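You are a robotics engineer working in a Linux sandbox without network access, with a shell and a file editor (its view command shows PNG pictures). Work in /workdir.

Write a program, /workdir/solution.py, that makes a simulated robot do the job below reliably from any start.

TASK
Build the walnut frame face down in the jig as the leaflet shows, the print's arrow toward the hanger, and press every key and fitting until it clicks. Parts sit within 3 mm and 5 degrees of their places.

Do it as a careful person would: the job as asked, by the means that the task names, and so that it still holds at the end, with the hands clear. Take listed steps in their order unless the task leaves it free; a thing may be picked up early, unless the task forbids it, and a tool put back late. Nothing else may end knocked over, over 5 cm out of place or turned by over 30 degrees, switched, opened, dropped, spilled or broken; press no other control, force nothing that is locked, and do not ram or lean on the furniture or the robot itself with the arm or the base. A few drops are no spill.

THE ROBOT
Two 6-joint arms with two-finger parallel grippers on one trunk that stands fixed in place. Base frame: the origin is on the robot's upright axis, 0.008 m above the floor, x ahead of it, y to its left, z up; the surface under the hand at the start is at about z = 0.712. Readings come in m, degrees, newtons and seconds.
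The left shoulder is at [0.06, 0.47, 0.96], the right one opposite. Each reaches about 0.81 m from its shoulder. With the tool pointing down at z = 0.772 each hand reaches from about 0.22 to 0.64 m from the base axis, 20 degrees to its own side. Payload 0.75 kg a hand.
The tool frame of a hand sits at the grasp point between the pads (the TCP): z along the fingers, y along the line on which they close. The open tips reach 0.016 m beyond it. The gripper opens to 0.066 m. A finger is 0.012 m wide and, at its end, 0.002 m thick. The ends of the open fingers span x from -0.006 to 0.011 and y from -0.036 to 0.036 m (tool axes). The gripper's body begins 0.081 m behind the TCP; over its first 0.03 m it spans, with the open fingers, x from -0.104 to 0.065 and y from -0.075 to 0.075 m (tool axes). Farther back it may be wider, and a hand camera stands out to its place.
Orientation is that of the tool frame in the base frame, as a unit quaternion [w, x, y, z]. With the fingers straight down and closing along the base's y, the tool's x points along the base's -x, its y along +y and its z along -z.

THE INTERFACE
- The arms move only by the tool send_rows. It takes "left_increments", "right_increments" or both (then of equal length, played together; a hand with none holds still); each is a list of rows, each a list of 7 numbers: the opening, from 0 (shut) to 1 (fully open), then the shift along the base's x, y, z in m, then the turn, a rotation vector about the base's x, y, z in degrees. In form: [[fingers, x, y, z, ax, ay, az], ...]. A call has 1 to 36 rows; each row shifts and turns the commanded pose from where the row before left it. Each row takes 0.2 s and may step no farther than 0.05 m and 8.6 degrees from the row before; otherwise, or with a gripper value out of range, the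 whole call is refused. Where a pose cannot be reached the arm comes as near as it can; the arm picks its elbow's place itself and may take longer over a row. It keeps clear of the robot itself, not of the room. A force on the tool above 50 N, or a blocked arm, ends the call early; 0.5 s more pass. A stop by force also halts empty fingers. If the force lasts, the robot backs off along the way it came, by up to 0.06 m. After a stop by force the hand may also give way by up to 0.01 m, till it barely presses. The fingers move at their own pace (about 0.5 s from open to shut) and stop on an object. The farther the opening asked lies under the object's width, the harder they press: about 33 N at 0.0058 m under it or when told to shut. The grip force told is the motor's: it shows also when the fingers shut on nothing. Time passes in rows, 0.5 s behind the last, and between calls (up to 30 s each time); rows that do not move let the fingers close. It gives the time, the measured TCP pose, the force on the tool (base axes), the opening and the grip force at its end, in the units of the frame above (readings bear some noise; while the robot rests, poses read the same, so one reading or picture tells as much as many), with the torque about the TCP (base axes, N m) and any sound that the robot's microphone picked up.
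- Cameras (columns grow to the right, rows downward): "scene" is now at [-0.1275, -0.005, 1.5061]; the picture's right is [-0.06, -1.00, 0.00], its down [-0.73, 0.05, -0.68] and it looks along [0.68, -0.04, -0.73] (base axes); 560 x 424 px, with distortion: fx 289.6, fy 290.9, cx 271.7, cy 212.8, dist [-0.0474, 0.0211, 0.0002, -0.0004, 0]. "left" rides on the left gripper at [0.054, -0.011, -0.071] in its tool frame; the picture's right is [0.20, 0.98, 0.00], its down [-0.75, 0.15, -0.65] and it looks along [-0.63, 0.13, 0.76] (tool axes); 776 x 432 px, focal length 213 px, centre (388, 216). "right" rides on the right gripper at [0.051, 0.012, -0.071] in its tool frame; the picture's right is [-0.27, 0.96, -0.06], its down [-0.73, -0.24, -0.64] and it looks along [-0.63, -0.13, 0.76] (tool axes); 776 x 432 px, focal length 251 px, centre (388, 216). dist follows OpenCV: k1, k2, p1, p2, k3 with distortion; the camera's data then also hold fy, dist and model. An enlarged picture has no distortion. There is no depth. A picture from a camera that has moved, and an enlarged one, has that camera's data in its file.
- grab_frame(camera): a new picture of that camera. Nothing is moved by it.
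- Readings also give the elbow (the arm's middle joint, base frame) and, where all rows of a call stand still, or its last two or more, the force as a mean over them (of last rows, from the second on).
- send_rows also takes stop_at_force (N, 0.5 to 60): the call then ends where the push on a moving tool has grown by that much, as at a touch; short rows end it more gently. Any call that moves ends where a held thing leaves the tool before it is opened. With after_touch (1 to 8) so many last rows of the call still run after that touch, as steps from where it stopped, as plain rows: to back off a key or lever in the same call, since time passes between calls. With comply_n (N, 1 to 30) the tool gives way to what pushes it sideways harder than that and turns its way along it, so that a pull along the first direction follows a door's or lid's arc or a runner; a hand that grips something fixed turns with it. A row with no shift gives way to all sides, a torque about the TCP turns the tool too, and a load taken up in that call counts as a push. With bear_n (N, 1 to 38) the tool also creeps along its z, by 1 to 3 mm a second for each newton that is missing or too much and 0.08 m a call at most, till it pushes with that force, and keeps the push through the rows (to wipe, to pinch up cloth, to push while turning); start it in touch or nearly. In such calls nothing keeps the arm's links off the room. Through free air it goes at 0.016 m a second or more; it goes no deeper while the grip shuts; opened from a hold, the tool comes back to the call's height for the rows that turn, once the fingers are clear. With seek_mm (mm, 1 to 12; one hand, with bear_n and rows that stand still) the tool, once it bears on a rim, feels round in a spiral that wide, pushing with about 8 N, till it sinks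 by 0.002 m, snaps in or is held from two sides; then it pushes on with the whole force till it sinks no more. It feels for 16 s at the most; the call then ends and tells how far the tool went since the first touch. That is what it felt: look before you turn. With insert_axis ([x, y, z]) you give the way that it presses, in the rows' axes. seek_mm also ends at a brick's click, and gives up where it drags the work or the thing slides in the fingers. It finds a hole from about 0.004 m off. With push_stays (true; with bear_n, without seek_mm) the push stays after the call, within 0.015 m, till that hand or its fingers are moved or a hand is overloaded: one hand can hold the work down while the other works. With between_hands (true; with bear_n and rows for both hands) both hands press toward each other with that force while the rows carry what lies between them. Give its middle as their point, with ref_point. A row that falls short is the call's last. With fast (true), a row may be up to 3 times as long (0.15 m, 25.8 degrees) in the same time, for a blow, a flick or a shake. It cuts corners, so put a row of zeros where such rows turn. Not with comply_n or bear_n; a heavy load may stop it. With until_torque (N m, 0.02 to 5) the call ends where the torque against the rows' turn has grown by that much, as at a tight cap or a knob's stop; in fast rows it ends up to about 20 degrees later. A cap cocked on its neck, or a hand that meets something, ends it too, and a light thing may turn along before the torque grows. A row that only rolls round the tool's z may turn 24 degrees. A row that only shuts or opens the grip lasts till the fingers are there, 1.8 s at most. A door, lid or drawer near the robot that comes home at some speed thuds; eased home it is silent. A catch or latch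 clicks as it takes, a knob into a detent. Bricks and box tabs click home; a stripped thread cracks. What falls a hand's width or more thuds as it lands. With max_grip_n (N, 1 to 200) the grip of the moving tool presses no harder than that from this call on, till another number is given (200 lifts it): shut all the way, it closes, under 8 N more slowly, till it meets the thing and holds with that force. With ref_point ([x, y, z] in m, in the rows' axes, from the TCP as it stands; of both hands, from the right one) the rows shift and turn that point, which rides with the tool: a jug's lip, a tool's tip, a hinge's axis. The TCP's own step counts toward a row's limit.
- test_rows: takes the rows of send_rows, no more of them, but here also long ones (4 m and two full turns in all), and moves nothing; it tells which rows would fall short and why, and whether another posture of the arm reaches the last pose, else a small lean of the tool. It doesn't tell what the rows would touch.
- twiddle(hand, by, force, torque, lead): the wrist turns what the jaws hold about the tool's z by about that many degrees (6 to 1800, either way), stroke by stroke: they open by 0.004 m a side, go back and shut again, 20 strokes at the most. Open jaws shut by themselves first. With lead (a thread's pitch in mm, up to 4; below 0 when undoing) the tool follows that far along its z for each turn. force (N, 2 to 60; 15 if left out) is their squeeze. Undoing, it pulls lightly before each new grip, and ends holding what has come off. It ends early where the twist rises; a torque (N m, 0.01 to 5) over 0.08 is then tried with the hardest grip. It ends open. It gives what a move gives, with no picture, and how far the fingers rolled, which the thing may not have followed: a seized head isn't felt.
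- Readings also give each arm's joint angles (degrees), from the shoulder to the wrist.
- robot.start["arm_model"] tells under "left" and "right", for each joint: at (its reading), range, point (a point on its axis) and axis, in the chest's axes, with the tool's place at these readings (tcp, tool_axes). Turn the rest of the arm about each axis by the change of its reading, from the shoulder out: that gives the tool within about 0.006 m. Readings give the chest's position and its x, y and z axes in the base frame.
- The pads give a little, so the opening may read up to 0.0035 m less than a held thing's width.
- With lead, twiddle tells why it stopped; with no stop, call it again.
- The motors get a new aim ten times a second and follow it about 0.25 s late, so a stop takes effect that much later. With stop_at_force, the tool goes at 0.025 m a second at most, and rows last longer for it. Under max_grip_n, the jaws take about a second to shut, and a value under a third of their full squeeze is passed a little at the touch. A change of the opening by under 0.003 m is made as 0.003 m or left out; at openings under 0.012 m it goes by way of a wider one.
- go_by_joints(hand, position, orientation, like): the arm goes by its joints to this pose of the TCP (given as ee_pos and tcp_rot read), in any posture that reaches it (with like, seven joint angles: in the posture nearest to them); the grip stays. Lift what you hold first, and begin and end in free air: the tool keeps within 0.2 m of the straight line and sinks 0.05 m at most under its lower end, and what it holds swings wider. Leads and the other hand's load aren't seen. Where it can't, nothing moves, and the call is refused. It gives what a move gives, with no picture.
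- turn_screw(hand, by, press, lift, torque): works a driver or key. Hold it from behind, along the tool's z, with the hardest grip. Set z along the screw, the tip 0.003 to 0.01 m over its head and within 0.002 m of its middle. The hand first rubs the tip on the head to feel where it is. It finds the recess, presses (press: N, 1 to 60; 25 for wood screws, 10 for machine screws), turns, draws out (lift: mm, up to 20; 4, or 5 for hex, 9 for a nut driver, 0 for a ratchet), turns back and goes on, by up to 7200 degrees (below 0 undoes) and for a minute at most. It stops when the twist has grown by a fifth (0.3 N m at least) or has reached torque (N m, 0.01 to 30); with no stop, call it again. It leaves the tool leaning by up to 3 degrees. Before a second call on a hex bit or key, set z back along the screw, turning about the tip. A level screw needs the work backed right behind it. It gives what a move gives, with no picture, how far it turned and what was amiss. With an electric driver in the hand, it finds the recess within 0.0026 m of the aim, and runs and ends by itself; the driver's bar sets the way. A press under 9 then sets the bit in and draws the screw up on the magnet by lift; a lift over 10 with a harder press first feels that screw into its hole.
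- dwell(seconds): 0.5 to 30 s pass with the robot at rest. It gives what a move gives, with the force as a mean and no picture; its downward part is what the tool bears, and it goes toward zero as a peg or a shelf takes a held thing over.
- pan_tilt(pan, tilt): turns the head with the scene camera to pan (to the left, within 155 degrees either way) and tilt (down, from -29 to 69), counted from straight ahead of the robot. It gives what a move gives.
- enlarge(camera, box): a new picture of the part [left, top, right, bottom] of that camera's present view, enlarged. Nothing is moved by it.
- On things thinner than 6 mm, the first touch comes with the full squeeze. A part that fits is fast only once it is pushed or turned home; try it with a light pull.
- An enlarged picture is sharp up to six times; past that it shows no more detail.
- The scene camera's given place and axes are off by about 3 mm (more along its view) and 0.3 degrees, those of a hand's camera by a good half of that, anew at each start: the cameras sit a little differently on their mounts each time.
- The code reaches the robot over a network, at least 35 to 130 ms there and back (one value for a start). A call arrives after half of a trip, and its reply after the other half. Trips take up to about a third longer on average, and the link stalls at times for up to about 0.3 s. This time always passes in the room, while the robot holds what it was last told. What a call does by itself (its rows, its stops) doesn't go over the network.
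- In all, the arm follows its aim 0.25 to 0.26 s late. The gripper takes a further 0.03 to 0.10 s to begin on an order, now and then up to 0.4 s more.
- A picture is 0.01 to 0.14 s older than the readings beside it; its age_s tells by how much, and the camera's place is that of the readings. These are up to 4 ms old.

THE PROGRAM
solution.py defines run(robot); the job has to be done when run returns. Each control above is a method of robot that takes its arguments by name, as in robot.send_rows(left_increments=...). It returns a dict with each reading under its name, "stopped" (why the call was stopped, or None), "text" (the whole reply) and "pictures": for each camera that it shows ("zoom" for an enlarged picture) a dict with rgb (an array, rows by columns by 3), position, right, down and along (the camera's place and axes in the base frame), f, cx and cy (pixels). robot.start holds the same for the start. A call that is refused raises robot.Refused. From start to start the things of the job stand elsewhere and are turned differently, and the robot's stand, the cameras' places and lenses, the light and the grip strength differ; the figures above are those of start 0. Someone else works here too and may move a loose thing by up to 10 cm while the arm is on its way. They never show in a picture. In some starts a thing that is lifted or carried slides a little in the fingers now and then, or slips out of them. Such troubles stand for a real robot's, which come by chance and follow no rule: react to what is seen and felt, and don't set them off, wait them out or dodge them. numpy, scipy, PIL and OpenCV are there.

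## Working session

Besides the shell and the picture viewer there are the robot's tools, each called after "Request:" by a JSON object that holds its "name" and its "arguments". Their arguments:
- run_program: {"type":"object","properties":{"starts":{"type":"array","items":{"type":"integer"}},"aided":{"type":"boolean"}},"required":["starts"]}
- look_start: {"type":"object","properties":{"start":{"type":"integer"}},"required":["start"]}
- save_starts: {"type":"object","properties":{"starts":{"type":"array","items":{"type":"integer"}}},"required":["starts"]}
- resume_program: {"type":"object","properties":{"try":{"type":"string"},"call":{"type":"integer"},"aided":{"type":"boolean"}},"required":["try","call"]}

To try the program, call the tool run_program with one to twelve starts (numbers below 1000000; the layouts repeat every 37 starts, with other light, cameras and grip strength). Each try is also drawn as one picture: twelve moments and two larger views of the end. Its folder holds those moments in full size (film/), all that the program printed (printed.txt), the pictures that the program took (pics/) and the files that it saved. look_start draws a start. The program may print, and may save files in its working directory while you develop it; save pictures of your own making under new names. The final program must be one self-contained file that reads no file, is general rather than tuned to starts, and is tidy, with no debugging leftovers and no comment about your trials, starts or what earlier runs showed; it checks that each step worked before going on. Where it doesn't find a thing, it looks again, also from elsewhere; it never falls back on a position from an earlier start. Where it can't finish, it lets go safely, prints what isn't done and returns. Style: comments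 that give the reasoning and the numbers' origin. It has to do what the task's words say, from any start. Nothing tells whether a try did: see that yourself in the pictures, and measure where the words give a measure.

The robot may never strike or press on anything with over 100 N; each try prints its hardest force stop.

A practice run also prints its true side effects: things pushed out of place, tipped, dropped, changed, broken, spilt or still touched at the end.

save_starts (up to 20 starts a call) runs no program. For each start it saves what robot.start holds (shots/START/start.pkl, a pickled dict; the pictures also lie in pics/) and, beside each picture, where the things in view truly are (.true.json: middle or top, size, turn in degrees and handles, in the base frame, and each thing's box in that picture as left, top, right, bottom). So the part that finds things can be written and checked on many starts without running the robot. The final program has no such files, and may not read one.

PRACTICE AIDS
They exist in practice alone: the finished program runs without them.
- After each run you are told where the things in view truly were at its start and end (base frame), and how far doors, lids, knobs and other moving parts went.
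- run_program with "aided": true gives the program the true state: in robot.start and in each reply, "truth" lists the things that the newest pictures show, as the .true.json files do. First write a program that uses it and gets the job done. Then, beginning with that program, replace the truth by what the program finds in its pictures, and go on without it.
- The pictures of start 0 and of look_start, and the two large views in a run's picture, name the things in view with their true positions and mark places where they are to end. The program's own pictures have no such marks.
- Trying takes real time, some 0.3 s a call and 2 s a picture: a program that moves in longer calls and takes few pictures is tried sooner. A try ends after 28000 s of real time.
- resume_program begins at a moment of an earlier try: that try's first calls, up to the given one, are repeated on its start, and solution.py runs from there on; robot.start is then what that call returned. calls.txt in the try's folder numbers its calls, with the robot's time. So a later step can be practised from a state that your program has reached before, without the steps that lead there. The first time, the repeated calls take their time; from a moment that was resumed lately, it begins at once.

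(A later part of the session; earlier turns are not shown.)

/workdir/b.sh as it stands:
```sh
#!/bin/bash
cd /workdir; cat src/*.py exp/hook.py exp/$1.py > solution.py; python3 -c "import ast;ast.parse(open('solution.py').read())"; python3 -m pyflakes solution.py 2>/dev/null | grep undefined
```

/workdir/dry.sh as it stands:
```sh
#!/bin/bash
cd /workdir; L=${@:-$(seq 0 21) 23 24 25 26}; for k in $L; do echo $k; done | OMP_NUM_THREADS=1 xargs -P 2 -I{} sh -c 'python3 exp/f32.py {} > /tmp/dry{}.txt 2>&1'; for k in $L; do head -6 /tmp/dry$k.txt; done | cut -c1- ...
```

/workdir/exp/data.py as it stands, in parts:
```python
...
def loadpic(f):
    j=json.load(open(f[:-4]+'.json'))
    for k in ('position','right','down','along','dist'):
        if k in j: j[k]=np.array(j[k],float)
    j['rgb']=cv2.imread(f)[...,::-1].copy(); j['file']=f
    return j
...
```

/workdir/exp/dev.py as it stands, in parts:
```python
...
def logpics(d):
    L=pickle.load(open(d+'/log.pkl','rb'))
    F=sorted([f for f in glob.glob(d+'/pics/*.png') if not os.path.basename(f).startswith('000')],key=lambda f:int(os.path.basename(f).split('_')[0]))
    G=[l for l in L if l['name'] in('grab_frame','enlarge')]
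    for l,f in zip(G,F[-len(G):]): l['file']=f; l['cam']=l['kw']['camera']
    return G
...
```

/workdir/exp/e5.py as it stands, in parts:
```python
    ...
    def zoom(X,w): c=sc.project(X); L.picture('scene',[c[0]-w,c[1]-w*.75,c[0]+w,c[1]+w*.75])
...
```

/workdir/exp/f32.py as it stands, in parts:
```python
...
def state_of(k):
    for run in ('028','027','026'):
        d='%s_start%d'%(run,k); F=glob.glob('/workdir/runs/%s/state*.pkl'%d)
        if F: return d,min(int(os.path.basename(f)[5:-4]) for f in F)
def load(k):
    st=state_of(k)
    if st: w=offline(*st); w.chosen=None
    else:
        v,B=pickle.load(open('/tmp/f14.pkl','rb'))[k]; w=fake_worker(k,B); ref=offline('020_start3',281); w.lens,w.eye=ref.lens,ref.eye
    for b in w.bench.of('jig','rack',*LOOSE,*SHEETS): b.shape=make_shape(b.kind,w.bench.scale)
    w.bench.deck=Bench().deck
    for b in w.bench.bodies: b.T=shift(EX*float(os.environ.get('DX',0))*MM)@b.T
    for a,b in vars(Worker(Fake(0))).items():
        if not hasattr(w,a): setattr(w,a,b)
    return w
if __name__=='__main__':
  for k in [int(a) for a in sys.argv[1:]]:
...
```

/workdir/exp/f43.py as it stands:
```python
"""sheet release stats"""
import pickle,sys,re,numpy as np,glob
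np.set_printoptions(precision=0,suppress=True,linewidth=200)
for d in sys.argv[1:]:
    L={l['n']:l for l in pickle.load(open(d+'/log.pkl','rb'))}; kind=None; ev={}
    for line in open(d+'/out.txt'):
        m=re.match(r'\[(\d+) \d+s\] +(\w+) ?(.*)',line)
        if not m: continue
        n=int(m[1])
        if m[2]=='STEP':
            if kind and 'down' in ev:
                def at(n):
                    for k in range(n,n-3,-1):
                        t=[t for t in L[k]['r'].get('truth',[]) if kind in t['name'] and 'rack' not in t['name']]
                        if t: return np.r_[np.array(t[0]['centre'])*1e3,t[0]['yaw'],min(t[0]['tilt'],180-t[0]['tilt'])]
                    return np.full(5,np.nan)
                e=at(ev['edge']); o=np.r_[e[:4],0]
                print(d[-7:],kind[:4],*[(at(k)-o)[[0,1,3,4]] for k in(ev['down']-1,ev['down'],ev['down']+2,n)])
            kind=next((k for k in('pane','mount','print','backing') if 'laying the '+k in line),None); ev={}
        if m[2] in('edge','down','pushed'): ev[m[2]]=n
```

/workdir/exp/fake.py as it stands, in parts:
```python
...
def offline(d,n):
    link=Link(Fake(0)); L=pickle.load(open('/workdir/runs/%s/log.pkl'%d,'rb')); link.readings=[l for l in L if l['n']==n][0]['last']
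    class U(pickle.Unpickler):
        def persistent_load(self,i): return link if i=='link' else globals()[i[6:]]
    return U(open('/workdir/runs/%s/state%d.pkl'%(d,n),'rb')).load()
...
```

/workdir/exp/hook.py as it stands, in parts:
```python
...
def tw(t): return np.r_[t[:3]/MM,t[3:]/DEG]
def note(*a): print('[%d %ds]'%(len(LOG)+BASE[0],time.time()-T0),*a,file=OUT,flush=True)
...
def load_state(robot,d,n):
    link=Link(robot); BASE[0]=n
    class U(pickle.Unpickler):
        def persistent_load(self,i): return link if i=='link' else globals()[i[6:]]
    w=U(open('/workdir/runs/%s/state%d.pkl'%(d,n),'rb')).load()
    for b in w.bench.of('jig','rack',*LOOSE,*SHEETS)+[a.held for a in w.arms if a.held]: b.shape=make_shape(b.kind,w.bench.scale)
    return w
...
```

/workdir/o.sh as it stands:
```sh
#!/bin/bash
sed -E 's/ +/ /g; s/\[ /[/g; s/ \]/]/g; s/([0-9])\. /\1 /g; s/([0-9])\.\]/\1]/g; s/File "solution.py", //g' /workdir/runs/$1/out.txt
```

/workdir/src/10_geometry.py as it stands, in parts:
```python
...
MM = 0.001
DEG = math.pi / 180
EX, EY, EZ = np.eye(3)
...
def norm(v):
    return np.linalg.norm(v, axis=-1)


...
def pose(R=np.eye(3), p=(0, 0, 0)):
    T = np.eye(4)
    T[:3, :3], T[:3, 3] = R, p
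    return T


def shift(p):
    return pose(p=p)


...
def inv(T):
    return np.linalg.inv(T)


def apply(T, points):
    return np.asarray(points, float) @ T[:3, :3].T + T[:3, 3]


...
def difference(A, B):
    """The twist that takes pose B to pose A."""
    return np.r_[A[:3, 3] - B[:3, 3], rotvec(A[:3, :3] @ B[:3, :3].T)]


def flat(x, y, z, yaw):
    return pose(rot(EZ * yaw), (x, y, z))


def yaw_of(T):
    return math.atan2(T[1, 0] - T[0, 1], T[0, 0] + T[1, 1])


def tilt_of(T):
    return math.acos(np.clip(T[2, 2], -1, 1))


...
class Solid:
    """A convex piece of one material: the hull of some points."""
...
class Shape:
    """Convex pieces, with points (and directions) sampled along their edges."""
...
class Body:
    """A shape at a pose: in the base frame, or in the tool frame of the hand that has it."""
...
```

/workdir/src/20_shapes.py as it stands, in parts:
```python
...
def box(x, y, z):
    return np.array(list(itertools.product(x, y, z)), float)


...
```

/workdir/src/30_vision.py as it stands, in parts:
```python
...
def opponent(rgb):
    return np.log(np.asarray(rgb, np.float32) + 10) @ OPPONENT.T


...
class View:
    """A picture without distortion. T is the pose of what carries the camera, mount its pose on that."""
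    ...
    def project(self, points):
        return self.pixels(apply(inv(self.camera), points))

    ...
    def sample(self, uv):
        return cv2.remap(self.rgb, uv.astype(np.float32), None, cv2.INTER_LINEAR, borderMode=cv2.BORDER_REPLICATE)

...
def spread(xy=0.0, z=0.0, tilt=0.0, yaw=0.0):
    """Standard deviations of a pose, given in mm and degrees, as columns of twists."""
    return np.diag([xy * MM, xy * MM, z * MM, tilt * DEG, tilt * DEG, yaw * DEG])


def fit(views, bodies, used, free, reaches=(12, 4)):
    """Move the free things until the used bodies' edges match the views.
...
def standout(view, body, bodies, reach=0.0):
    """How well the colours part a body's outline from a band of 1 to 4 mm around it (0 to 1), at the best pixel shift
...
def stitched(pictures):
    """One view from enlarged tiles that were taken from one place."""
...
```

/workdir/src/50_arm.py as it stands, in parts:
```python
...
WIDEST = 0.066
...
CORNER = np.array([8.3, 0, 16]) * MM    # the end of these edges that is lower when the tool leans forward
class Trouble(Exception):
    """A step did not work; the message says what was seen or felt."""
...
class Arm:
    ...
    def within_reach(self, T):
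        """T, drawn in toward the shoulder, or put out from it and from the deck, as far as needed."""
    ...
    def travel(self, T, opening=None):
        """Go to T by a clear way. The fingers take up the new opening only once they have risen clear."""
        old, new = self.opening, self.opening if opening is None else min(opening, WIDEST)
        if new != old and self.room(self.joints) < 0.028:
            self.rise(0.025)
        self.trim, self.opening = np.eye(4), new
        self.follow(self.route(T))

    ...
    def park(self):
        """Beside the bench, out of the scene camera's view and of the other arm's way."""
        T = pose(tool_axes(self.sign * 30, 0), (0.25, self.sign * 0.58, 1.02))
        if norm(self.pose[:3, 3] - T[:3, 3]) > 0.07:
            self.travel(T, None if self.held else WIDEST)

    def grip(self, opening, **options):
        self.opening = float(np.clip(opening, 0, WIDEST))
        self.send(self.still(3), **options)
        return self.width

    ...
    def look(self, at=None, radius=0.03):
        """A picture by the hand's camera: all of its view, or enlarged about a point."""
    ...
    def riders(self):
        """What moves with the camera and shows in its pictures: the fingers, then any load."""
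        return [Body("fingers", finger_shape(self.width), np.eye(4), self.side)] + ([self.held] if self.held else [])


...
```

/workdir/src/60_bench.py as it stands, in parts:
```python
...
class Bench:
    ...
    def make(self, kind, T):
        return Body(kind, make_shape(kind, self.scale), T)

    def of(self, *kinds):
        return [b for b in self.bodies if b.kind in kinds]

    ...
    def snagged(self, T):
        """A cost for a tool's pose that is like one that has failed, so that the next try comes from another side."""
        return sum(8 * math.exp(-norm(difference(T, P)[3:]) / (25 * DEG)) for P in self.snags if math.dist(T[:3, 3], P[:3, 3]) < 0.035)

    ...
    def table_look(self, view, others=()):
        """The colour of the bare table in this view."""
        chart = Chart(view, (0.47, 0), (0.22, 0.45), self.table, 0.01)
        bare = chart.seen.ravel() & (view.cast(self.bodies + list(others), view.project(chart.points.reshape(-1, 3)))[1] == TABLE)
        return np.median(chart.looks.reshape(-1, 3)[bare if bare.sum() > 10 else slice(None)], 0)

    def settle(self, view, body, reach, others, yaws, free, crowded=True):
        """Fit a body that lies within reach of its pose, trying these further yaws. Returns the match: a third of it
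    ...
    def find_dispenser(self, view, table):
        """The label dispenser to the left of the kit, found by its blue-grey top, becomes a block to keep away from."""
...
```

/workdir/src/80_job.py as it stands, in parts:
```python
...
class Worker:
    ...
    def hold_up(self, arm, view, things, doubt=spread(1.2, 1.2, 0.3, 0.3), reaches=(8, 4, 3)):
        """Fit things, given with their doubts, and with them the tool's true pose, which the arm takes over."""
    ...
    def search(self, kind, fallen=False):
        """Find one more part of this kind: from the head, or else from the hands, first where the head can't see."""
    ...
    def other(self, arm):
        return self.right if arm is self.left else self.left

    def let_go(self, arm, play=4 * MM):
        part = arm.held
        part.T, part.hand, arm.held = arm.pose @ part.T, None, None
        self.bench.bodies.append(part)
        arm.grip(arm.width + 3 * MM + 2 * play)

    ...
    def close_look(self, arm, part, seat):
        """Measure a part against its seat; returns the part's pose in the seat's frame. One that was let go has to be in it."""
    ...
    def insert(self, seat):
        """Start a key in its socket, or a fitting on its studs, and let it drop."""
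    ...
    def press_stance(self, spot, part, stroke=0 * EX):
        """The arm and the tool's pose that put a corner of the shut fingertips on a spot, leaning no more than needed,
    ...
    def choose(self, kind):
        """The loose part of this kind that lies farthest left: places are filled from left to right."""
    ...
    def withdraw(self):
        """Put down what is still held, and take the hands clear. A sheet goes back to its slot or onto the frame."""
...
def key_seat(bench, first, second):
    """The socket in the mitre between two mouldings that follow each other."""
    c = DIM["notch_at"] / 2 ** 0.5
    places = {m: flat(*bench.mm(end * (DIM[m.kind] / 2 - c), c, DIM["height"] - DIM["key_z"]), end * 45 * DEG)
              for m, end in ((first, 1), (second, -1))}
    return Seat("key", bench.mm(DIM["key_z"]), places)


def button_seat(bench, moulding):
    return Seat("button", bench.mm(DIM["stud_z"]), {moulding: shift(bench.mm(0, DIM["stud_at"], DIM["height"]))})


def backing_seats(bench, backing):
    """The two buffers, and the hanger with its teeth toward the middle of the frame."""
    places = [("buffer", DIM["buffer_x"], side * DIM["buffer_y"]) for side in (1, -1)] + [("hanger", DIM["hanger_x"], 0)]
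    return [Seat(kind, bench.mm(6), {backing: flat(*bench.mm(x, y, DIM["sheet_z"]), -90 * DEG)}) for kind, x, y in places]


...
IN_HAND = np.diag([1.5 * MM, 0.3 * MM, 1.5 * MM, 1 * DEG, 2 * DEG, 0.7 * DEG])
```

```bash
cd /workdir && ./rep <<'EOF'
@@@ 80
        if seat and seat.kind == part.kind and seat.part not in self.mounted and norm(part.middle - seat.T[:3, 3]) < 0.2:
...
        self.bench.bodies.remove(part)
===
        if seat and seat.kind == part.kind and seat.part not in self.mounted:
            part.T = seat.T @ shift(seat.depth * EZ)
            arm = self.hover(part)[0]
            if self.seen_at(seat, arm, part):
                return
        self.bench.bodies.remove(part)
@@@ 80
        """Measure a part against its seat; returns the part's pose in the seat's frame. One that was let go has to be in it."""
...
        return there
===
        """Measure a part against its seat; returns the part's pose in the seat's frame, and the match."""
        things = {body: spread(0.7, 0.2 * (body.kind == "backing"), 0, 0.3) for body in seat.bodies}
        views = [arm.look(), arm.look(apply(seat.T, EZ * (seat.depth + 5 * MM)), part.shape.radius + 0.015)]
        free, yaw = IN_HAND if part.hand else spread(1, 3, 3, 2), yaw_of(inv(seat.T) @ part.T)
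        tries = [(self.hold_up(arm, views, {part: free, **things})[part][0], part.T)]
        if not part.hand and tries[0][0] < 0.8:     # one that was let go may have stuck at any height
            for height in np.arange(0, seat.depth + MM, 2 * MM):
                part.T = seat.T @ flat(0, 0, height, yaw)
                tries.append((fit(views, self.bench.bodies + arm.riders(), [part], [([part], free)], (6, 4, 3))[part][0], part.T))
        match, part.T = max(tries, key=lambda t: t[0])
        note("  tries", np.round([t[0] for t in tries], 2), round(standout(views[1], part, self.bench.bodies + arm.riders())[1], 2), part.kind) if not part.hand else 0
        return inv(seat.T) @ (arm.pose @ part.T if part.hand else part.T), match

    def seen_at(self, seat, arm, part):
        """Whether a part that was let go shows at its seat. It counts as mounted only if it has also gone in."""
        there, match = self.close_look(arm, part, seat)
        note("  AT", there[:3, 3] / MM, tilt_of(there) / DEG)
        seen = match > (0.66 if part.kind == "key" else 0.45) and norm(there[:2, 3]) < 3 * MM
        seat.part, self.mounted = part, [p for p in self.mounted if p is not part]
        if seen and there[2, 3] < seat.depth - 1.5 * MM:
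            self.mounted.append(part)
        return seen

    def confirm(self, seat, arm, part):
        if not self.seen_at(seat, arm, part):
            self.astray = part, arm
        if part not in self.mounted:
            raise Trouble(f"the {part.kind} is not in its seat")
@@@ 80
        part, started = self.choose(seat.kind), shift(EZ * (seat.depth - 3 * MM))
===
        if seat.part in self.mounted:
            return
        part, started = self.choose(seat.kind), shift(EZ * (seat.depth - 3 * MM))
@@@ 80
            there = self.close_look(arm, part, seat)
            note("  IN"
===
            there = self.close_look(arm, part, seat)[0]
            note("  IN"
@@@ 80
        seat.part = part
        self.mounted.append(part)
...
        note("  DROPPED", tw(difference(there, flat(0, 0, 0, yaw_of(started)))))
===
        self.confirm(seat, arm, part)
@@@ 80
                options.append(((lean + abs(aside) + abs(roll)) / 20 + max(0, (q[1] - arm.chain.high[1]) / DEG + 9), arm, T, q))
===
                cost = (lean + abs(aside) + abs(roll)) / 20 + max(0, (q[1] - arm.chain.high[1]) / DEG + 9)
                options.append((cost + self.bench.snagged(T) / 4, arm, T, q))
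@@@ 80
    def press(self, seat):
...
        arm.grip(0)
        T[:3, 3] = apply(part.T, top) - T[:3, :3] @ CORNER
===
    def hover(self, part):
        """Bring a hand over the part, with a view between its fingers; returns the arm and its pose for pressing."""
        arm, T = self.press_stance(apply(part.T, part.shape.high * EZ), part)
        self.other(arm).park()
        arm.travel(arm.within_reach(shift(0.018 * EZ) @ T), 0.03)
        return arm, T

    def press(self, seat):
        """Press a part home, harder and harder, until it clicks."""
        self.insert(seat)
        self.link.seat, part = seat, seat.part
        arm, T = self.hover(part)
        self.confirm(seat, arm, part)
        arm.grip(0)
        T[:3, 3] = apply(part.T, part.shape.high * EZ) - T[:3, :3] @ CORNER
@@@ 80
        there = self.close_look(arm, part, seat)
        note("  HOME", there[:3, 3] / MM, tilt_of(there) / DEG)
        if seat not in self.link.clicked:
===
        there, seat.presses = self.close_look(arm, part, seat)[0], seat.presses + 1
        note("  HOME", there[:3, 3] / MM, tilt_of(there) / DEG)
        # A click can go unheard. Before it, a part stands 2 mm proud.
        if seat not in self.link.clicked and (seat.presses < 3 or there[2, 3] > MM):
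@@@ 80
        self.kind, self.depth, self.places, self.bodies = kind, depth, places, list(places)
===
        self.kind, self.depth, self.places, self.bodies = kind, depth, places, list(places)
        self.part, self.presses = None, 0
@@@ 80
            self.let_go(arm, WIDEST)
            self.bench.bodies.remove(part)
            self.astray = part, arm
===
            self.let_go(arm, WIDEST)
            self.astray = part, arm
@@@ 80
or self.search(kind) or loose
===
or self.search(kind) or loose or self.search(kind, fallen=True)
@@@ 80
        """Try a step up to six times, and put things in order between the tries."""
        for number in range(6):
===
        """Try a step up to eight times, and put things in order between the tries."""
        for number in range(8):
@@@ 80
                last = trouble
===
                last = trouble
                self.bench.snags += [arm.pose for arm in self.arms]
@@@ 80
            bench.settle(view, part, 0.02, arm.riders(), (0, 3, -3, 6, -6), spread(4, 0, 0, 2))
===
            bench.settle(view, part, 0.02, arm.riders(), (0, 3, -3, 6, -6), spread(4, 0, 0, 2))
            part.T = part.T @ shift(-EX * (inv(seat) @ part.T)[0, 3])       # so wide a search can slip lengthwise
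EOF
cat > exp/f51.py <<'EOF'
"""dispenser finder on recorded overviews"""
from fake import *
for d in sorted(glob.glob('/workdir/runs/03[23]_*'))+sorted(glob.glob('/workdir/runs/028_*')):
    F=glob.glob(d+'/state*.pkl')
    if not F: continue
    w=offline(os.path.basename(d),min(int(os.path.basename(f)[5:-4]) for f in F)); B=w.bench
    G=logpics(d); v=stitched([loadpic(l['file']) for l in G if l['cam']=='scene' and l['name']=='enlarge'][:8]); v.T=w.eye
    B.bodies=[b for b in B.bodies if b.kind!='dispenser']; B.find_dispenser(v,B.table_look(v))
    print(os.path.basename(d)[4:],[tw(difference(inv(B.jig.T)@b.T,np.eye(4)))[[0,1,5]].round() for b in B.of('dispenser')],end='; ')
EOF
cd exp; python3 f51.py | sed 's/array//g; s/ \+/ /g; s/start//g'
```

```text
38 [([ 9., 588., 0.])]; 43 [([ 9., 589., -0.])]; 46 [([ 9., 589., 0.])]; 49 [([ 7., 584., 0.])]; 52 [([ 9., 589., 0.])]; 55 [([ 10., 570., 0.])]; 56 [([ 9., 589., 0.])]; 57 [([ 9., 586., -0.])]; 58 [([ 9., 587., -0.])]; 59 []; 60 [([-53., 499., 1.])]; 61 [([ 9., 588., -0.])]; 37 [([ 9., 586., -0.])]; 39 [([ 21., 528., -1.])]; 40 [([ 11., 582., 0.])]; 44 [([ 10., 590., 0.])]; 45 [([ 9., 589., 0.])]; 80 [([ 9., 589., -0.])]; 83 [([ 9., 588., 0.])]; 93 [([ 9., 586., 0.])]; 94 [([ 10., 590., 0.])]; 95 [([ 10., 589., -0.])]; 96 []; 98 [([ 9., 590., 0.])]; 0 [([ 10., 589., -0.])]; 1 [([ 9., 588., 0.])]; 15 [([ 9., 589., 0.])]; 22 []; 23 [([-32., 500., 1.])]; 24 [([ 9., 588., 0.])]; 25 [([ 10., 585., 0.])]; 26 [([-34., 497., 0.])]; 3 [([ 10., 589., 0.])]; 5 [([-38., 501., 0.])]; 8 [([ 9., 590., 0.])]; 
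```

```bash
cd /workdir && ./rep <<'EOF'
@@@ 60
    def find_dispenser(self, view, table):
...
    def sides(self):
===
    def sides(self):
@@@ 60
        self.find_dispenser(view, table)
===
        # The next station's label dispenser is built onto the same bench as the jig. This block, 6 mm oversize and
        # with 0.03 m in front for the label, only serves to keep the hands off it.
        block = box((-0.076, 0.069), (0.523, 0.655), (-0.02, 0.063))
        self.bodies.append(Body("dispenser", Shape([Solid(block, "unknown")], 0.01), self.jig.T))
EOF
cat > exp/e18.py <<'EOF'
def go(robot):
    """empty-seat scores"""
    import glob
    t=robot.start['time_s']
    for d in glob.glob('/workdir/runs/033_*'):
        for l in pickle.load(open(d+'/log.pkl','rb')):
            if os.path.exists(d+'/state%d.pkl'%l['n']) and norm(np.array(l['last']['left_ee_pos'])-robot.start['left_ee_pos'])+norm(np.array(l['last']['right_ee_pos'])-robot.start['right_ee_pos'])<0.002: st=(os.path.basename(d),l['n'])
    w=load_state(robot,*st); B=w.bench
    seats=[key_seat(B,w.frame[k],w.frame[(k+1)%4]) for k in range(4)] if len(w.mounted)==4 else [button_seat(B,m) for m in w.frame.values()]+backing_seats(B,*B.of('backing'))
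    for seat in seats:
        p=B.make(seat.kind,seat.T@shift(seat.depth*EZ)); B.bodies.append(p); note('EMPTY',seat.kind,w.seen_at(seat,w.hover(p)[0],p)); B.bodies.remove(p)
    w.withdraw()
EOF
python3 - <<'EOF'
s=open('/workdir/exp/hook.py').read()
s=s.replace("    return w\ndef save_log","    w.bench.snags=getattr(w.bench,'snags',[]); w.shunned=getattr(w,'shunned',[])\n    return w\ndef save_log")
open('/workdir/exp/hook.py','w').write(s)
s=open('/workdir/exp/f32.py').read()
s=s.replace("    w.bench.deck=Bench().deck\n","    w.bench.deck=Bench().deck; w.bench.snags=[]\n    w.bench.bodies=[b for b in w.bench.bodies if b.kind!='dispenser']+[Body('dispenser',Shape([Solid(box((-0.076,0.069),(0.523,0.655),(-0.02,0.063)),'unknown')],0.01),w.bench.jig.T)]\n")
s=s.replace("    for run in ('028','027','026'):\n        d='%s_start%d'%(run,k);","    for run,j in (('033',74),('033',37),('032',37),('028',0),('027',0),('026',0)):\n        if k==2 and run=='033': continue\n        d='%s_start%d'%(run,k+j);")
open('/workdir/exp/f32.py','w').write(s)
s=open('/workdir/exp/sim.py').read()
s+="dev.standout=lambda *a:(0,1.0)\n"
open('/workdir/exp/sim.py','w').write(s)
EOF
./b.sh e18; for s in 44 80 93; do grep -B1 -E "STEP (4|20) " runs/033_start$s/out.txt | grep saved | tr '\n' ' '; echo; done; ./dry.sh 22 24
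```

```text
[149 341s] state saved 149 [514 1001s] state saved 514 
[154 370s] state saved 154 
[163 415s] state saved 163 [471 932s] state saved 471 
22  slide 47
22  hard key [ 695. -226.] (90, 27, 0, 8.5) span+2 cost 9 cramp 0
22  hard button [196. 589.] (0, 27, 0, 5) span+0 cost 2 cramp 30
22 calls 692 rows 3581 takes 16 29s
24  slide -51
24  hard key [ 676. -238.] (0, 0, 0, 8.5) span+4 cost 10 cramp 0
24 calls 740 rows 4219 takes 19 42s
```

Request:
{"name": "resume_program", "arguments": {"try": "033_start44", "call": 149, "aided": true}}

```text
start 44: the program ran to its end; ended at 353 s after 16 calls; force stops 0; side effects: none; picture: runs/034_start44/film.png
truly, at the start (base frame, m): long moulding middle [0.521, 0.158, 0.733], turned 2.0 degrees; short moulding middle [0.477, 0.28, 0.733], turned -2.0 degrees; long moulding middle [0.463, 0.38, 0.733], turned 42.0 degrees; short moulding middle [0.452, 0.21, 0.733], turned 179.0 degrees; acrylic pane middle [0.487, -0.362, 0.79], turned -88.0 degrees; window mount middle [0.527, -0.361, 0.79], turned -88.0 degrees; red pickup print middle [0.568, -0.359, 0.79], turned -88.0 degrees; studded backing board middle [0.605, -0.358, 0.79], turned -88.0 degrees; dovetail key middle [0.325, 0.119, 0.724], turned 118.0 degrees; retaining button middle [0.284, -0.194, 0.723], turned 100.0 degrees; dovetail key middle [0.492, -0.232, 0.724], turned -150.0 degrees; retaining button middle [0.288, 0.363, 0.723], turned -9.0 degrees; retaining button middle [0.421, -0.466, 0.723], turned -75.0 degrees; dovetail key middle [0.356, -0.303, 0.724], turned 105.0 degrees; retaining button middle [0.386, -0.398, 0.723], turned -109.0 degrees; sawtooth hanger middle [0.377, 0.149, 0.723], turned -72.0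 degrees
truly, at the end (base frame, m): long moulding middle [0.403, -0.066, 0.752], turned -87.0 degrees; short moulding middle [0.482, -0.162, 0.752], turned 2.0 degrees; long moulding middle [0.552, -0.06, 0.752], turned 92.0 degrees; short moulding middle [0.473, 0.036, 0.752], turned -178.0 degrees; acrylic pane middle [0.487, -0.362, 0.79], turned -88.0 degrees; window mount middle [0.527, -0.361, 0.79], turned -88.0 degrees; red pickup print middle [0.568, -0.359, 0.79], turned -88.0 degrees; studded backing board middle [0.605, -0.358, 0.79], turned -88.0 degrees; retaining button middle [0.284, -0.194, 0.723], turned 100.0 degrees; retaining button middle [0.288, 0.363, 0.723], turned -9.0 degrees; retaining button middle [0.421, -0.466, 0.723], turned -75.0 degrees; retaining button middle [0.386, -0.398, 0.723], turned -109.0 degrees; sawtooth hanger middle [0.377, 0.149, 0.723], turned -72.0 degrees; wall buffer middle [0.386, -0.285, 0.724], turned -30.0 degrees; wall buffer middle [0.294, -0.469, 0.724], turned 113.0 degrees; label middle [0.416, 0.525, 0.793], turned -88.0 degrees
truly, parts that move: mailer right inner wall turns from 90 (shut) to 0 (open) degrees: -0 at the start, -0 to -0 on the way, -0 at the end
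```

Request:
{"name": "resume_program", "arguments": {"try": "033_start93", "call": 471, "aided": true}}

```text
start 93: the program ran to its end; ended at 1028 s after 27 calls; force stops 0; side effects: none; picture: runs/035_start93/film.png
truly, at the start (base frame, m): long moulding middle [0.639, 0.403, 0.728], turned -164.0 degrees; short moulding middle [0.534, 0.321, 0.728], turned -7.0 degrees; long moulding middle [0.566, 0.254, 0.728], turned -179.0 degrees; short moulding middle [0.482, 0.183, 0.728], turned 180.0 degrees; acrylic pane middle [0.559, -0.313, 0.784], turned -87.0 degrees; window mount middle [0.599, -0.311, 0.784], turned -87.0 degrees; red pickup print middle [0.639, -0.309, 0.784], turned -87.0 degrees; studded backing board middle [0.676, -0.307, 0.785], turned -87.0 degrees; dovetail key middle [0.389, -0.068, 0.719], turned 118.0 degrees; retaining button middle [0.366, -0.206, 0.718], turned -155.0 degrees; dovetail key middle [0.362, -0.006, 0.719], turned 79.0 degrees; retaining button middle [0.36, 0.089, 0.718], turned 43.0 degrees; dovetail key middle [0.376, -0.256, 0.719], turned -171.0 degrees; retaining button middle [0.357, -0.095, 0.718], turned 118.0 degrees; dovetail key middle [0.342, 0.361, 0.719], turned 154.0 degrees; retaining button middle [0.475, -0.238, 0.718], turned -41.0 degrees
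truly, at the end (base frame, m): long moulding middle [0.619, -0.01, 0.746], turned 93.0 degrees; short moulding middle [0.55, -0.113, 0.746], turned 3.0 degrees; long moulding middle [0.471, -0.017, 0.746], turned -87.0 degrees; short moulding middle [0.539, 0.085, 0.746], turned -177.0 degrees; acrylic pane middle [0.545, -0.014, 0.744], turned -87.0 degrees; window mount middle [0.546, -0.015, 0.746], turned -87.0 degrees; red pickup print middle [0.546, -0.014, 0.749], turned 93.0 degrees; studded backing board middle [0.545, -0.014, 0.755], turned -87.0 degrees; retaining button middle [0.366, -0.206, 0.718], turned -155.0 degrees; retaining button middle [0.36, 0.089, 0.718], turned 43.0 degrees; dovetail key middle [0.473, -0.119, 0.748], turned -87.0 degrees; retaining button middle [0.357, -0.095, 0.718], turned 118.0 degrees; dovetail key middle [0.617, 0.092, 0.748], turned 94.0 degrees; retaining button middle [0.475, -0.238, 0.718], turned -41.0 degrees; sawtooth hanger middle [0.398, -0.347, 0.718], turned -38.0 degrees; wall buffer middle [0.469, -0.414, 0.719], turned -6.0 degrees
```

```bash
cd /workdir && for r in $(ls runs | tail -2); do echo $r; ./o.sh $r | grep -vE " look " | cut -c1-150; done; python3 exp/f43.py runs/033_* | cut -c1-170 | head -50
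```

```text
034_start44
[153 199s] tries [0.15 0.41 0.51 0.48 0.08 0.08 0.12 0.14 0.15] 1.0 key
[153 199s] AT [0.45 0.01 1.04] 1.4955519236063202
[153 199s] EMPTY key False
[156 203s] tries [0.07 0.3 0.27 0.28 0.28 0.04 0.1 0.08 0.07] 0.96 key
[156 203s] AT [-0.3 -0.3 2] 1.5139430613617906
[156 203s] EMPTY key False
[160 211s] tries [0.15 0.66 0.68 0.68 0.68 0.11 0.15 0.17 0.19] 0.91 key
[160 211s] AT [-0.58 -0.21 3.63] 4.67168069004044
[160 211s] EMPTY key True
[163 215s] tries [0.19 0.39 0.39 0.53 0.12 0.08 0.13 0.17 0.18] 0.98 key
[163 215s] AT [-0.69 0.07 1.66] 1.6887226051235813
[163 215s] EMPTY key False
035_start93
[476 814s] tries [0.1 0.07 0.12 0.11 0.09 0.12] 0.32 button
[476 814s] AT [-0.54 -0.65 1.73] 3.6036912701470802
[476 814s] EMPTY button False
[479 817s] tries [0.03 0 0.01 0 0.04 0.04] 0.11 button
[479 817s] AT [-0.13 0.12 8.75] 0.2652640882809971
[479 817s] EMPTY button False
[482 820s] tries [0.03 0.03 0.04 0.04 0.06 0.01] 0.21 button
[482 820s] AT [0.15 -0.17 5.68] 1.394053079597063
[482 820s] EMPTY button False
[486 830s] tries [0.03 0.03 0.05 0.05 0.07 0.03] 0.35 button
[486 830s] AT [0.33 0.15 5.27] 0.6912884526878164
[486 830s] EMPTY button False
[489 833s] tries [0.01 0.06 0.03 0.02 0.01] 0.43 buffer
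[489 833s] AT [0.02 -0.32 -1.32] 0.6940307050187763
[489 833s] EMPTY buffer False
[493 843s] tries [0.02 0.04 0.02 0.02 0.02] 0.24 buffer
[493 843s] AT [0.34 0.19 -0.17] 0.7535156718442125
[493 843s] EMPTY buffer False
[496 847s] tries [0 0.03 0.03 0 0] 0.08 hanger
[496 847s] AT [-0.37 0.02 2.02] 4.200746890256204
[496 847s] EMPTY hanger False
start39 pane [-9. -1.  0. 14.] [-9.  0.  2. 11.] [-10.  -1.   2.  10.] [2. 0. 0. 6.]
start39 moun [-10.  -2.  -2.  10.] [-20.  -3.  -2.  10.] [-21.  -3.  -2.   8.] [-7. -3.  0.  0.]
start39 prin [-6.  0.  0. 14.] [-6.  0.  0.  6.] [-6.  0.  0.  6.] [ 4.  2. -1.  0.]
start39 back [-7. -1.  0. 13.] [-8.  1. -2.  2.] [-10.   1.  -2.   2.] [-7.  1. -1.  0.]
start40 pane [-8.  1.  0. 15.] [-9.  1.  2. 10.] [-12.   2.   1.  10.] [5. 1. 0. 0.]
start40 moun [-8.  1.  0. 15.] [-8.  2.  2.  8.] [-8.  2.  2.  8.] [4. 3. 0. 0.]
start40 prin [-5.  1.  0. 12.] [-7.  2.  0.  6.] [-8.  2.  0.  6.] [-6.  2.  0.  6.]
start40 back [-8.  1.  0. 14.] [-10.   1.  -1.   5.] [-10.   1.  -1.   5.] [-2. -1. -1.  2.]
start44 pane [-7. -1.  0. 15.] [-9. -1.  1. 10.] [-13.  -1.   0.  10.] [4. 0. 1. 0.]
start44 moun [-8. -1. -1. 15.] [-9.  0.  0.  9.] [-12.  -1.   0.   8.] [4. 1. 1. 4.]
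start44 prin [-6.  0. -1. 13.] [-5.  0. -1.  6.] [-6.  0. -1.  6.] [-4.  0. -1.  6.]
start44 back [-6.  0.  0. 16.] [-5.  0. -1.  5.] [-5.  0. -1.  5.] [ 6. -1.  0.  0.]
start45 pane [-8. -1.  0. 16.] [-7. -1.  1.  9.] [-7. -1.  1.  9.] [5. 1. 0. 0.]
start45 moun [-7. -1.  0. 16.] [-7. -2.  1.  7.] [-8. -2.  1.  7.] [ 1. -3.  1.  0.]
start45 prin [-4.  0. -1. 15.] [-4.  2. -2.  3.] [-4.  1. -2.  3.] [ 0.  2. -1.  0.]
start45 back [-7. -1.  0. 17.] [-8. -1.  0.  5.] [-8. -1.  0.  5.] [0. 1. 0. 0.]
start83 pane [-6. -1.  0. 14.] [-6. -2.  0.  9.] [-6. -2.  0.  9.] [3. 0. 0. 0.]
start83 moun [-6. -1.  0. 13.] [-5. -1.  2.  7.] [-4. -1.  2.  0.] [ 1. -1.  1.  3.]
start83 prin [-5. -1.  0. 13.] [-2.  2. -2.  6.] [-2.  2. -2.  6.] [ 6.  2. -1.  0.]
start83 back [-6. -1.  0. 13.] [-2.  2. -4.  2.] [-2.  2. -4.  2.] [ 3. -1.  0.  0.]
start93 pane [-6.  0.  0. 15.] [-2.  0.  1.  9.] [-1.  0.  1.  9.] [9. 2. 0. 0.]
start93 moun [-7.  0.  0. 14.] [-6.  0.  2.  8.] [-5.  0.  2.  8.] [5. 2. 0. 0.]
start93 prin [-5.  0.  0. 14.] [-7.  0.  0.  6.] [-7.  0.  0.  6.] [4. 0. 0. 0.]
start93 back [-6.  0.  0. 15.] [-7.  0.  0.  5.] [-8.  0.  0.  5.] [1. 1. 0. 0.]
start94 pane [-8.  0.  0. 15.] [-7.  1.  1.  9.] [-7.  1.  1.  9.] [1. 1. 0. 5.]
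start94 moun [-8.  1. -1. 14.] [-9.  1. -1.  9.] [-10.   2.  -1.   8.] [3. 0. 0. 4.]
start94 prin [-5.  1.  0. 13.] [-5.  2. -1.  6.] [-6.  2. -1.  6.] [-2.  2. -1.  3.]
start94 back [-7.  2.  0. 14.] [-8.  2.  0.  5.] [-8.  2.  0.  5.] [1. 1. 0. 0.]
start95 pane [-8.  0.  0. 14.] [-7.  0.  1.  9.] [-6.  0.  1.  9.] [5. 1. 1. 0.]
start95 moun [-7. -1.  0. 14.] [-7.  0.  1.  8.] [-6.  0.  1.  8.] [6. 1. 0. 0.]
start95 prin [-5.  0. -1. 14.] [-6.  1. -1.  6.] [-7.  1. -1.  6.] [4. 0. 0. 0.]
start95 back [-6.  0. -1. 14.] [-7.  1. -1.  5.] [-7.  1. -1.  5.] [ 1.  0. -1.  2.]
start96 pane [-8. -1.  0. 14.] [-4.  0.  1.  9.] [-3.  1.  1.  9.] [6. 2. 1. 5.]
start96 moun [-8. -1. -1. 14.] [-5. -1.  0.  8.] [-5. -1.  0.  8.] [-1. -1.  0.  8.]
start96 prin [-4.  0.  1. 14.] [0. 0. 0. 3.] [2. 1. 0. 0.] [2. 1. 0. 0.]
start96 back [-7. -2.  1. 14.] [-8. -1.  1.  5.] [-8. -1.  1.  5.] [1. 1. 0. 0.]
start98 pane [-9.  0.  0. 17.] [-7. -2.  2.  9.] [-7. -2.  2.  9.] [ 4. -1.  1.  0.]
start98 moun [-8. -1. -1. 15.] [-9. -1.  0.  9.] [-17.  -1.  -1.   9.] [ 4. -1.  1.  4.]
start98 prin [-6.  0.  0. 16.] [-6.  1. -2.  6.] [-7.  0. -1.  6.] [ 5. -1.  0.  0.]
start98 back [-6.  0.  1. 16.] [-7.  0.  0.  5.] [-7.  0.  0.  5.] [ 2.  0. -1.  0.]
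```

```bash
cd /workdir && for k in key button buffer hanger; do echo -n "$k: "; cat runs/03[23]_*/out.txt | grep -E "\| $k [01].*\| (long|short|backing)" | sed -E "s/.*\| $k ([01]\.[0-9]+).*/\1/" | sort | awk '{a[NR]=$1} END{printf "n=%d lowest", NR; for(i=1;i<=14;i++) printf " %s",a[i]; print " median",a[int(NR/2)]}'; done; grep -n "def opponent" -A8 src/30_vision.py; grep -n "RANGES = " -B1 -A6 src/60_bench.py; cd exp; python3 - <<'EOF'
from fake import *
import re
out=[]
for d in sorted(glob.glob('/workdir/runs/033_*')):
    t=open(d+'/out.txt').read(); G={l['n']:l for l in logpics(d)}
    for m in re.finditer(r'STEP (8|9|10|11) .*?state saved (\d+)',t,re.S):
        n=int(m.group(2)); w=offline(os.path.basename(d),n); l=G[n]; a=getattr(w,l['cam']); v=View(loadpic(l['file']),a.pose,a.mount,a.side)
        k=min(w.bench.of('key'),key=lambda b:norm(b.middle-a.pose[:3,3])); h=k.shape.high
        P=np.array([(x,0,h[2]) for x in (-.004,-.002,0,.002,.004)]+[(x,y,h[2]) for x in (-.002,.002) for y in (-.007,.007)])
        o=opponent(v.sample(v.project(apply(k.T,P))[None]))[0][:,2]; out.append((np.median(o[:5]),np.median(o[5:])))
out=np.array(out); print(np.sort(out[:,0])[[0,1,2,3,len(out)//2]],np.sort(out[:,1])[[len(out)//2,-3,-2,-1]])
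for f in sorted(glob.glob('/workdir/runs/034_start44/pics/*zoom.png')):
    im=cv2.imread(f)[...,::-1]; o=opponent(cv2.blur(im,(5,5)).astype(np.float32)); H,W=o.shape[:2]; print(np.quantile(o[H//3:2*H//3,W//3:2*W//3,2],[.5,.9,.99]),end=' ')
EOF
```

```text
key: n=256 lowest 0.33 0.34 0.82 0.82 0.83 0.83 0.86 0.86 0.86 0.87 0.88 0.88 0.88 0.89 median 0.97
button: n=205 lowest 0.05 0.59 0.63 0.65 0.65 0.67 0.68 0.68 0.69 0.70 0.70 0.70 0.70 0.70 median 0.83
buffer: n=87 lowest 0.69 0.69 0.69 0.70 0.70 0.71 0.71 0.71 0.71 0.72 0.72 0.72 0.72 0.73 median 0.78
hanger: n=42 lowest 0.71 0.82 0.88 0.89 0.90 0.90 0.90 0.95 0.96 0.96 0.96 0.96 0.97 0.97 median 0.99
12:def opponent(rgb):
13-    return np.log(np.asarray(rgb, np.float32) + 10) @ OPPONENT.T
14-
15-
16-LOOKS = opponent([COLOURS[m] for m in MATERIALS])
17-
18-
19-class View:
20-    """A picture without distortion. T is the pose of what carries the camera, mount its pose on that."""
11-# the ranges of log brightness, red - green and yellow - blue.
12:RANGES = {"table": ((-0.75, 0.3), (-0.06, 0.06), (-0.09, 0.09)),
13-          "ply": ((-0.15, 0.8), (0.15, 0.48), (0.2, 0.58)),
14-          "walnut": ((-0.85, 0.1), (0.22, 0.68), (0.08, 0.55)),
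15-          "brass": ((-1.2, 1.0), (0.03, 0.65), (0.52, 2.5)),
16-          "black": ((-2.5, -0.3), (-0.02, 0.24), (-0.2, 0.12)),
17-          "white": ((0.15, 1.3), (-0.02, 0.24), (-0.2, 0.12))}
18-# For each kind: its material, and the height (mm) and outline by which it is sought from above.
[0.72 0.72 0.75 0.75 0.99] [0.21 0.29 0.3  0.3 ]
[0.16 0.2  0.25] [0.17 0.22 0.29] [0.17 0.22 0.29] [0.16 0.22 0.29] 
```

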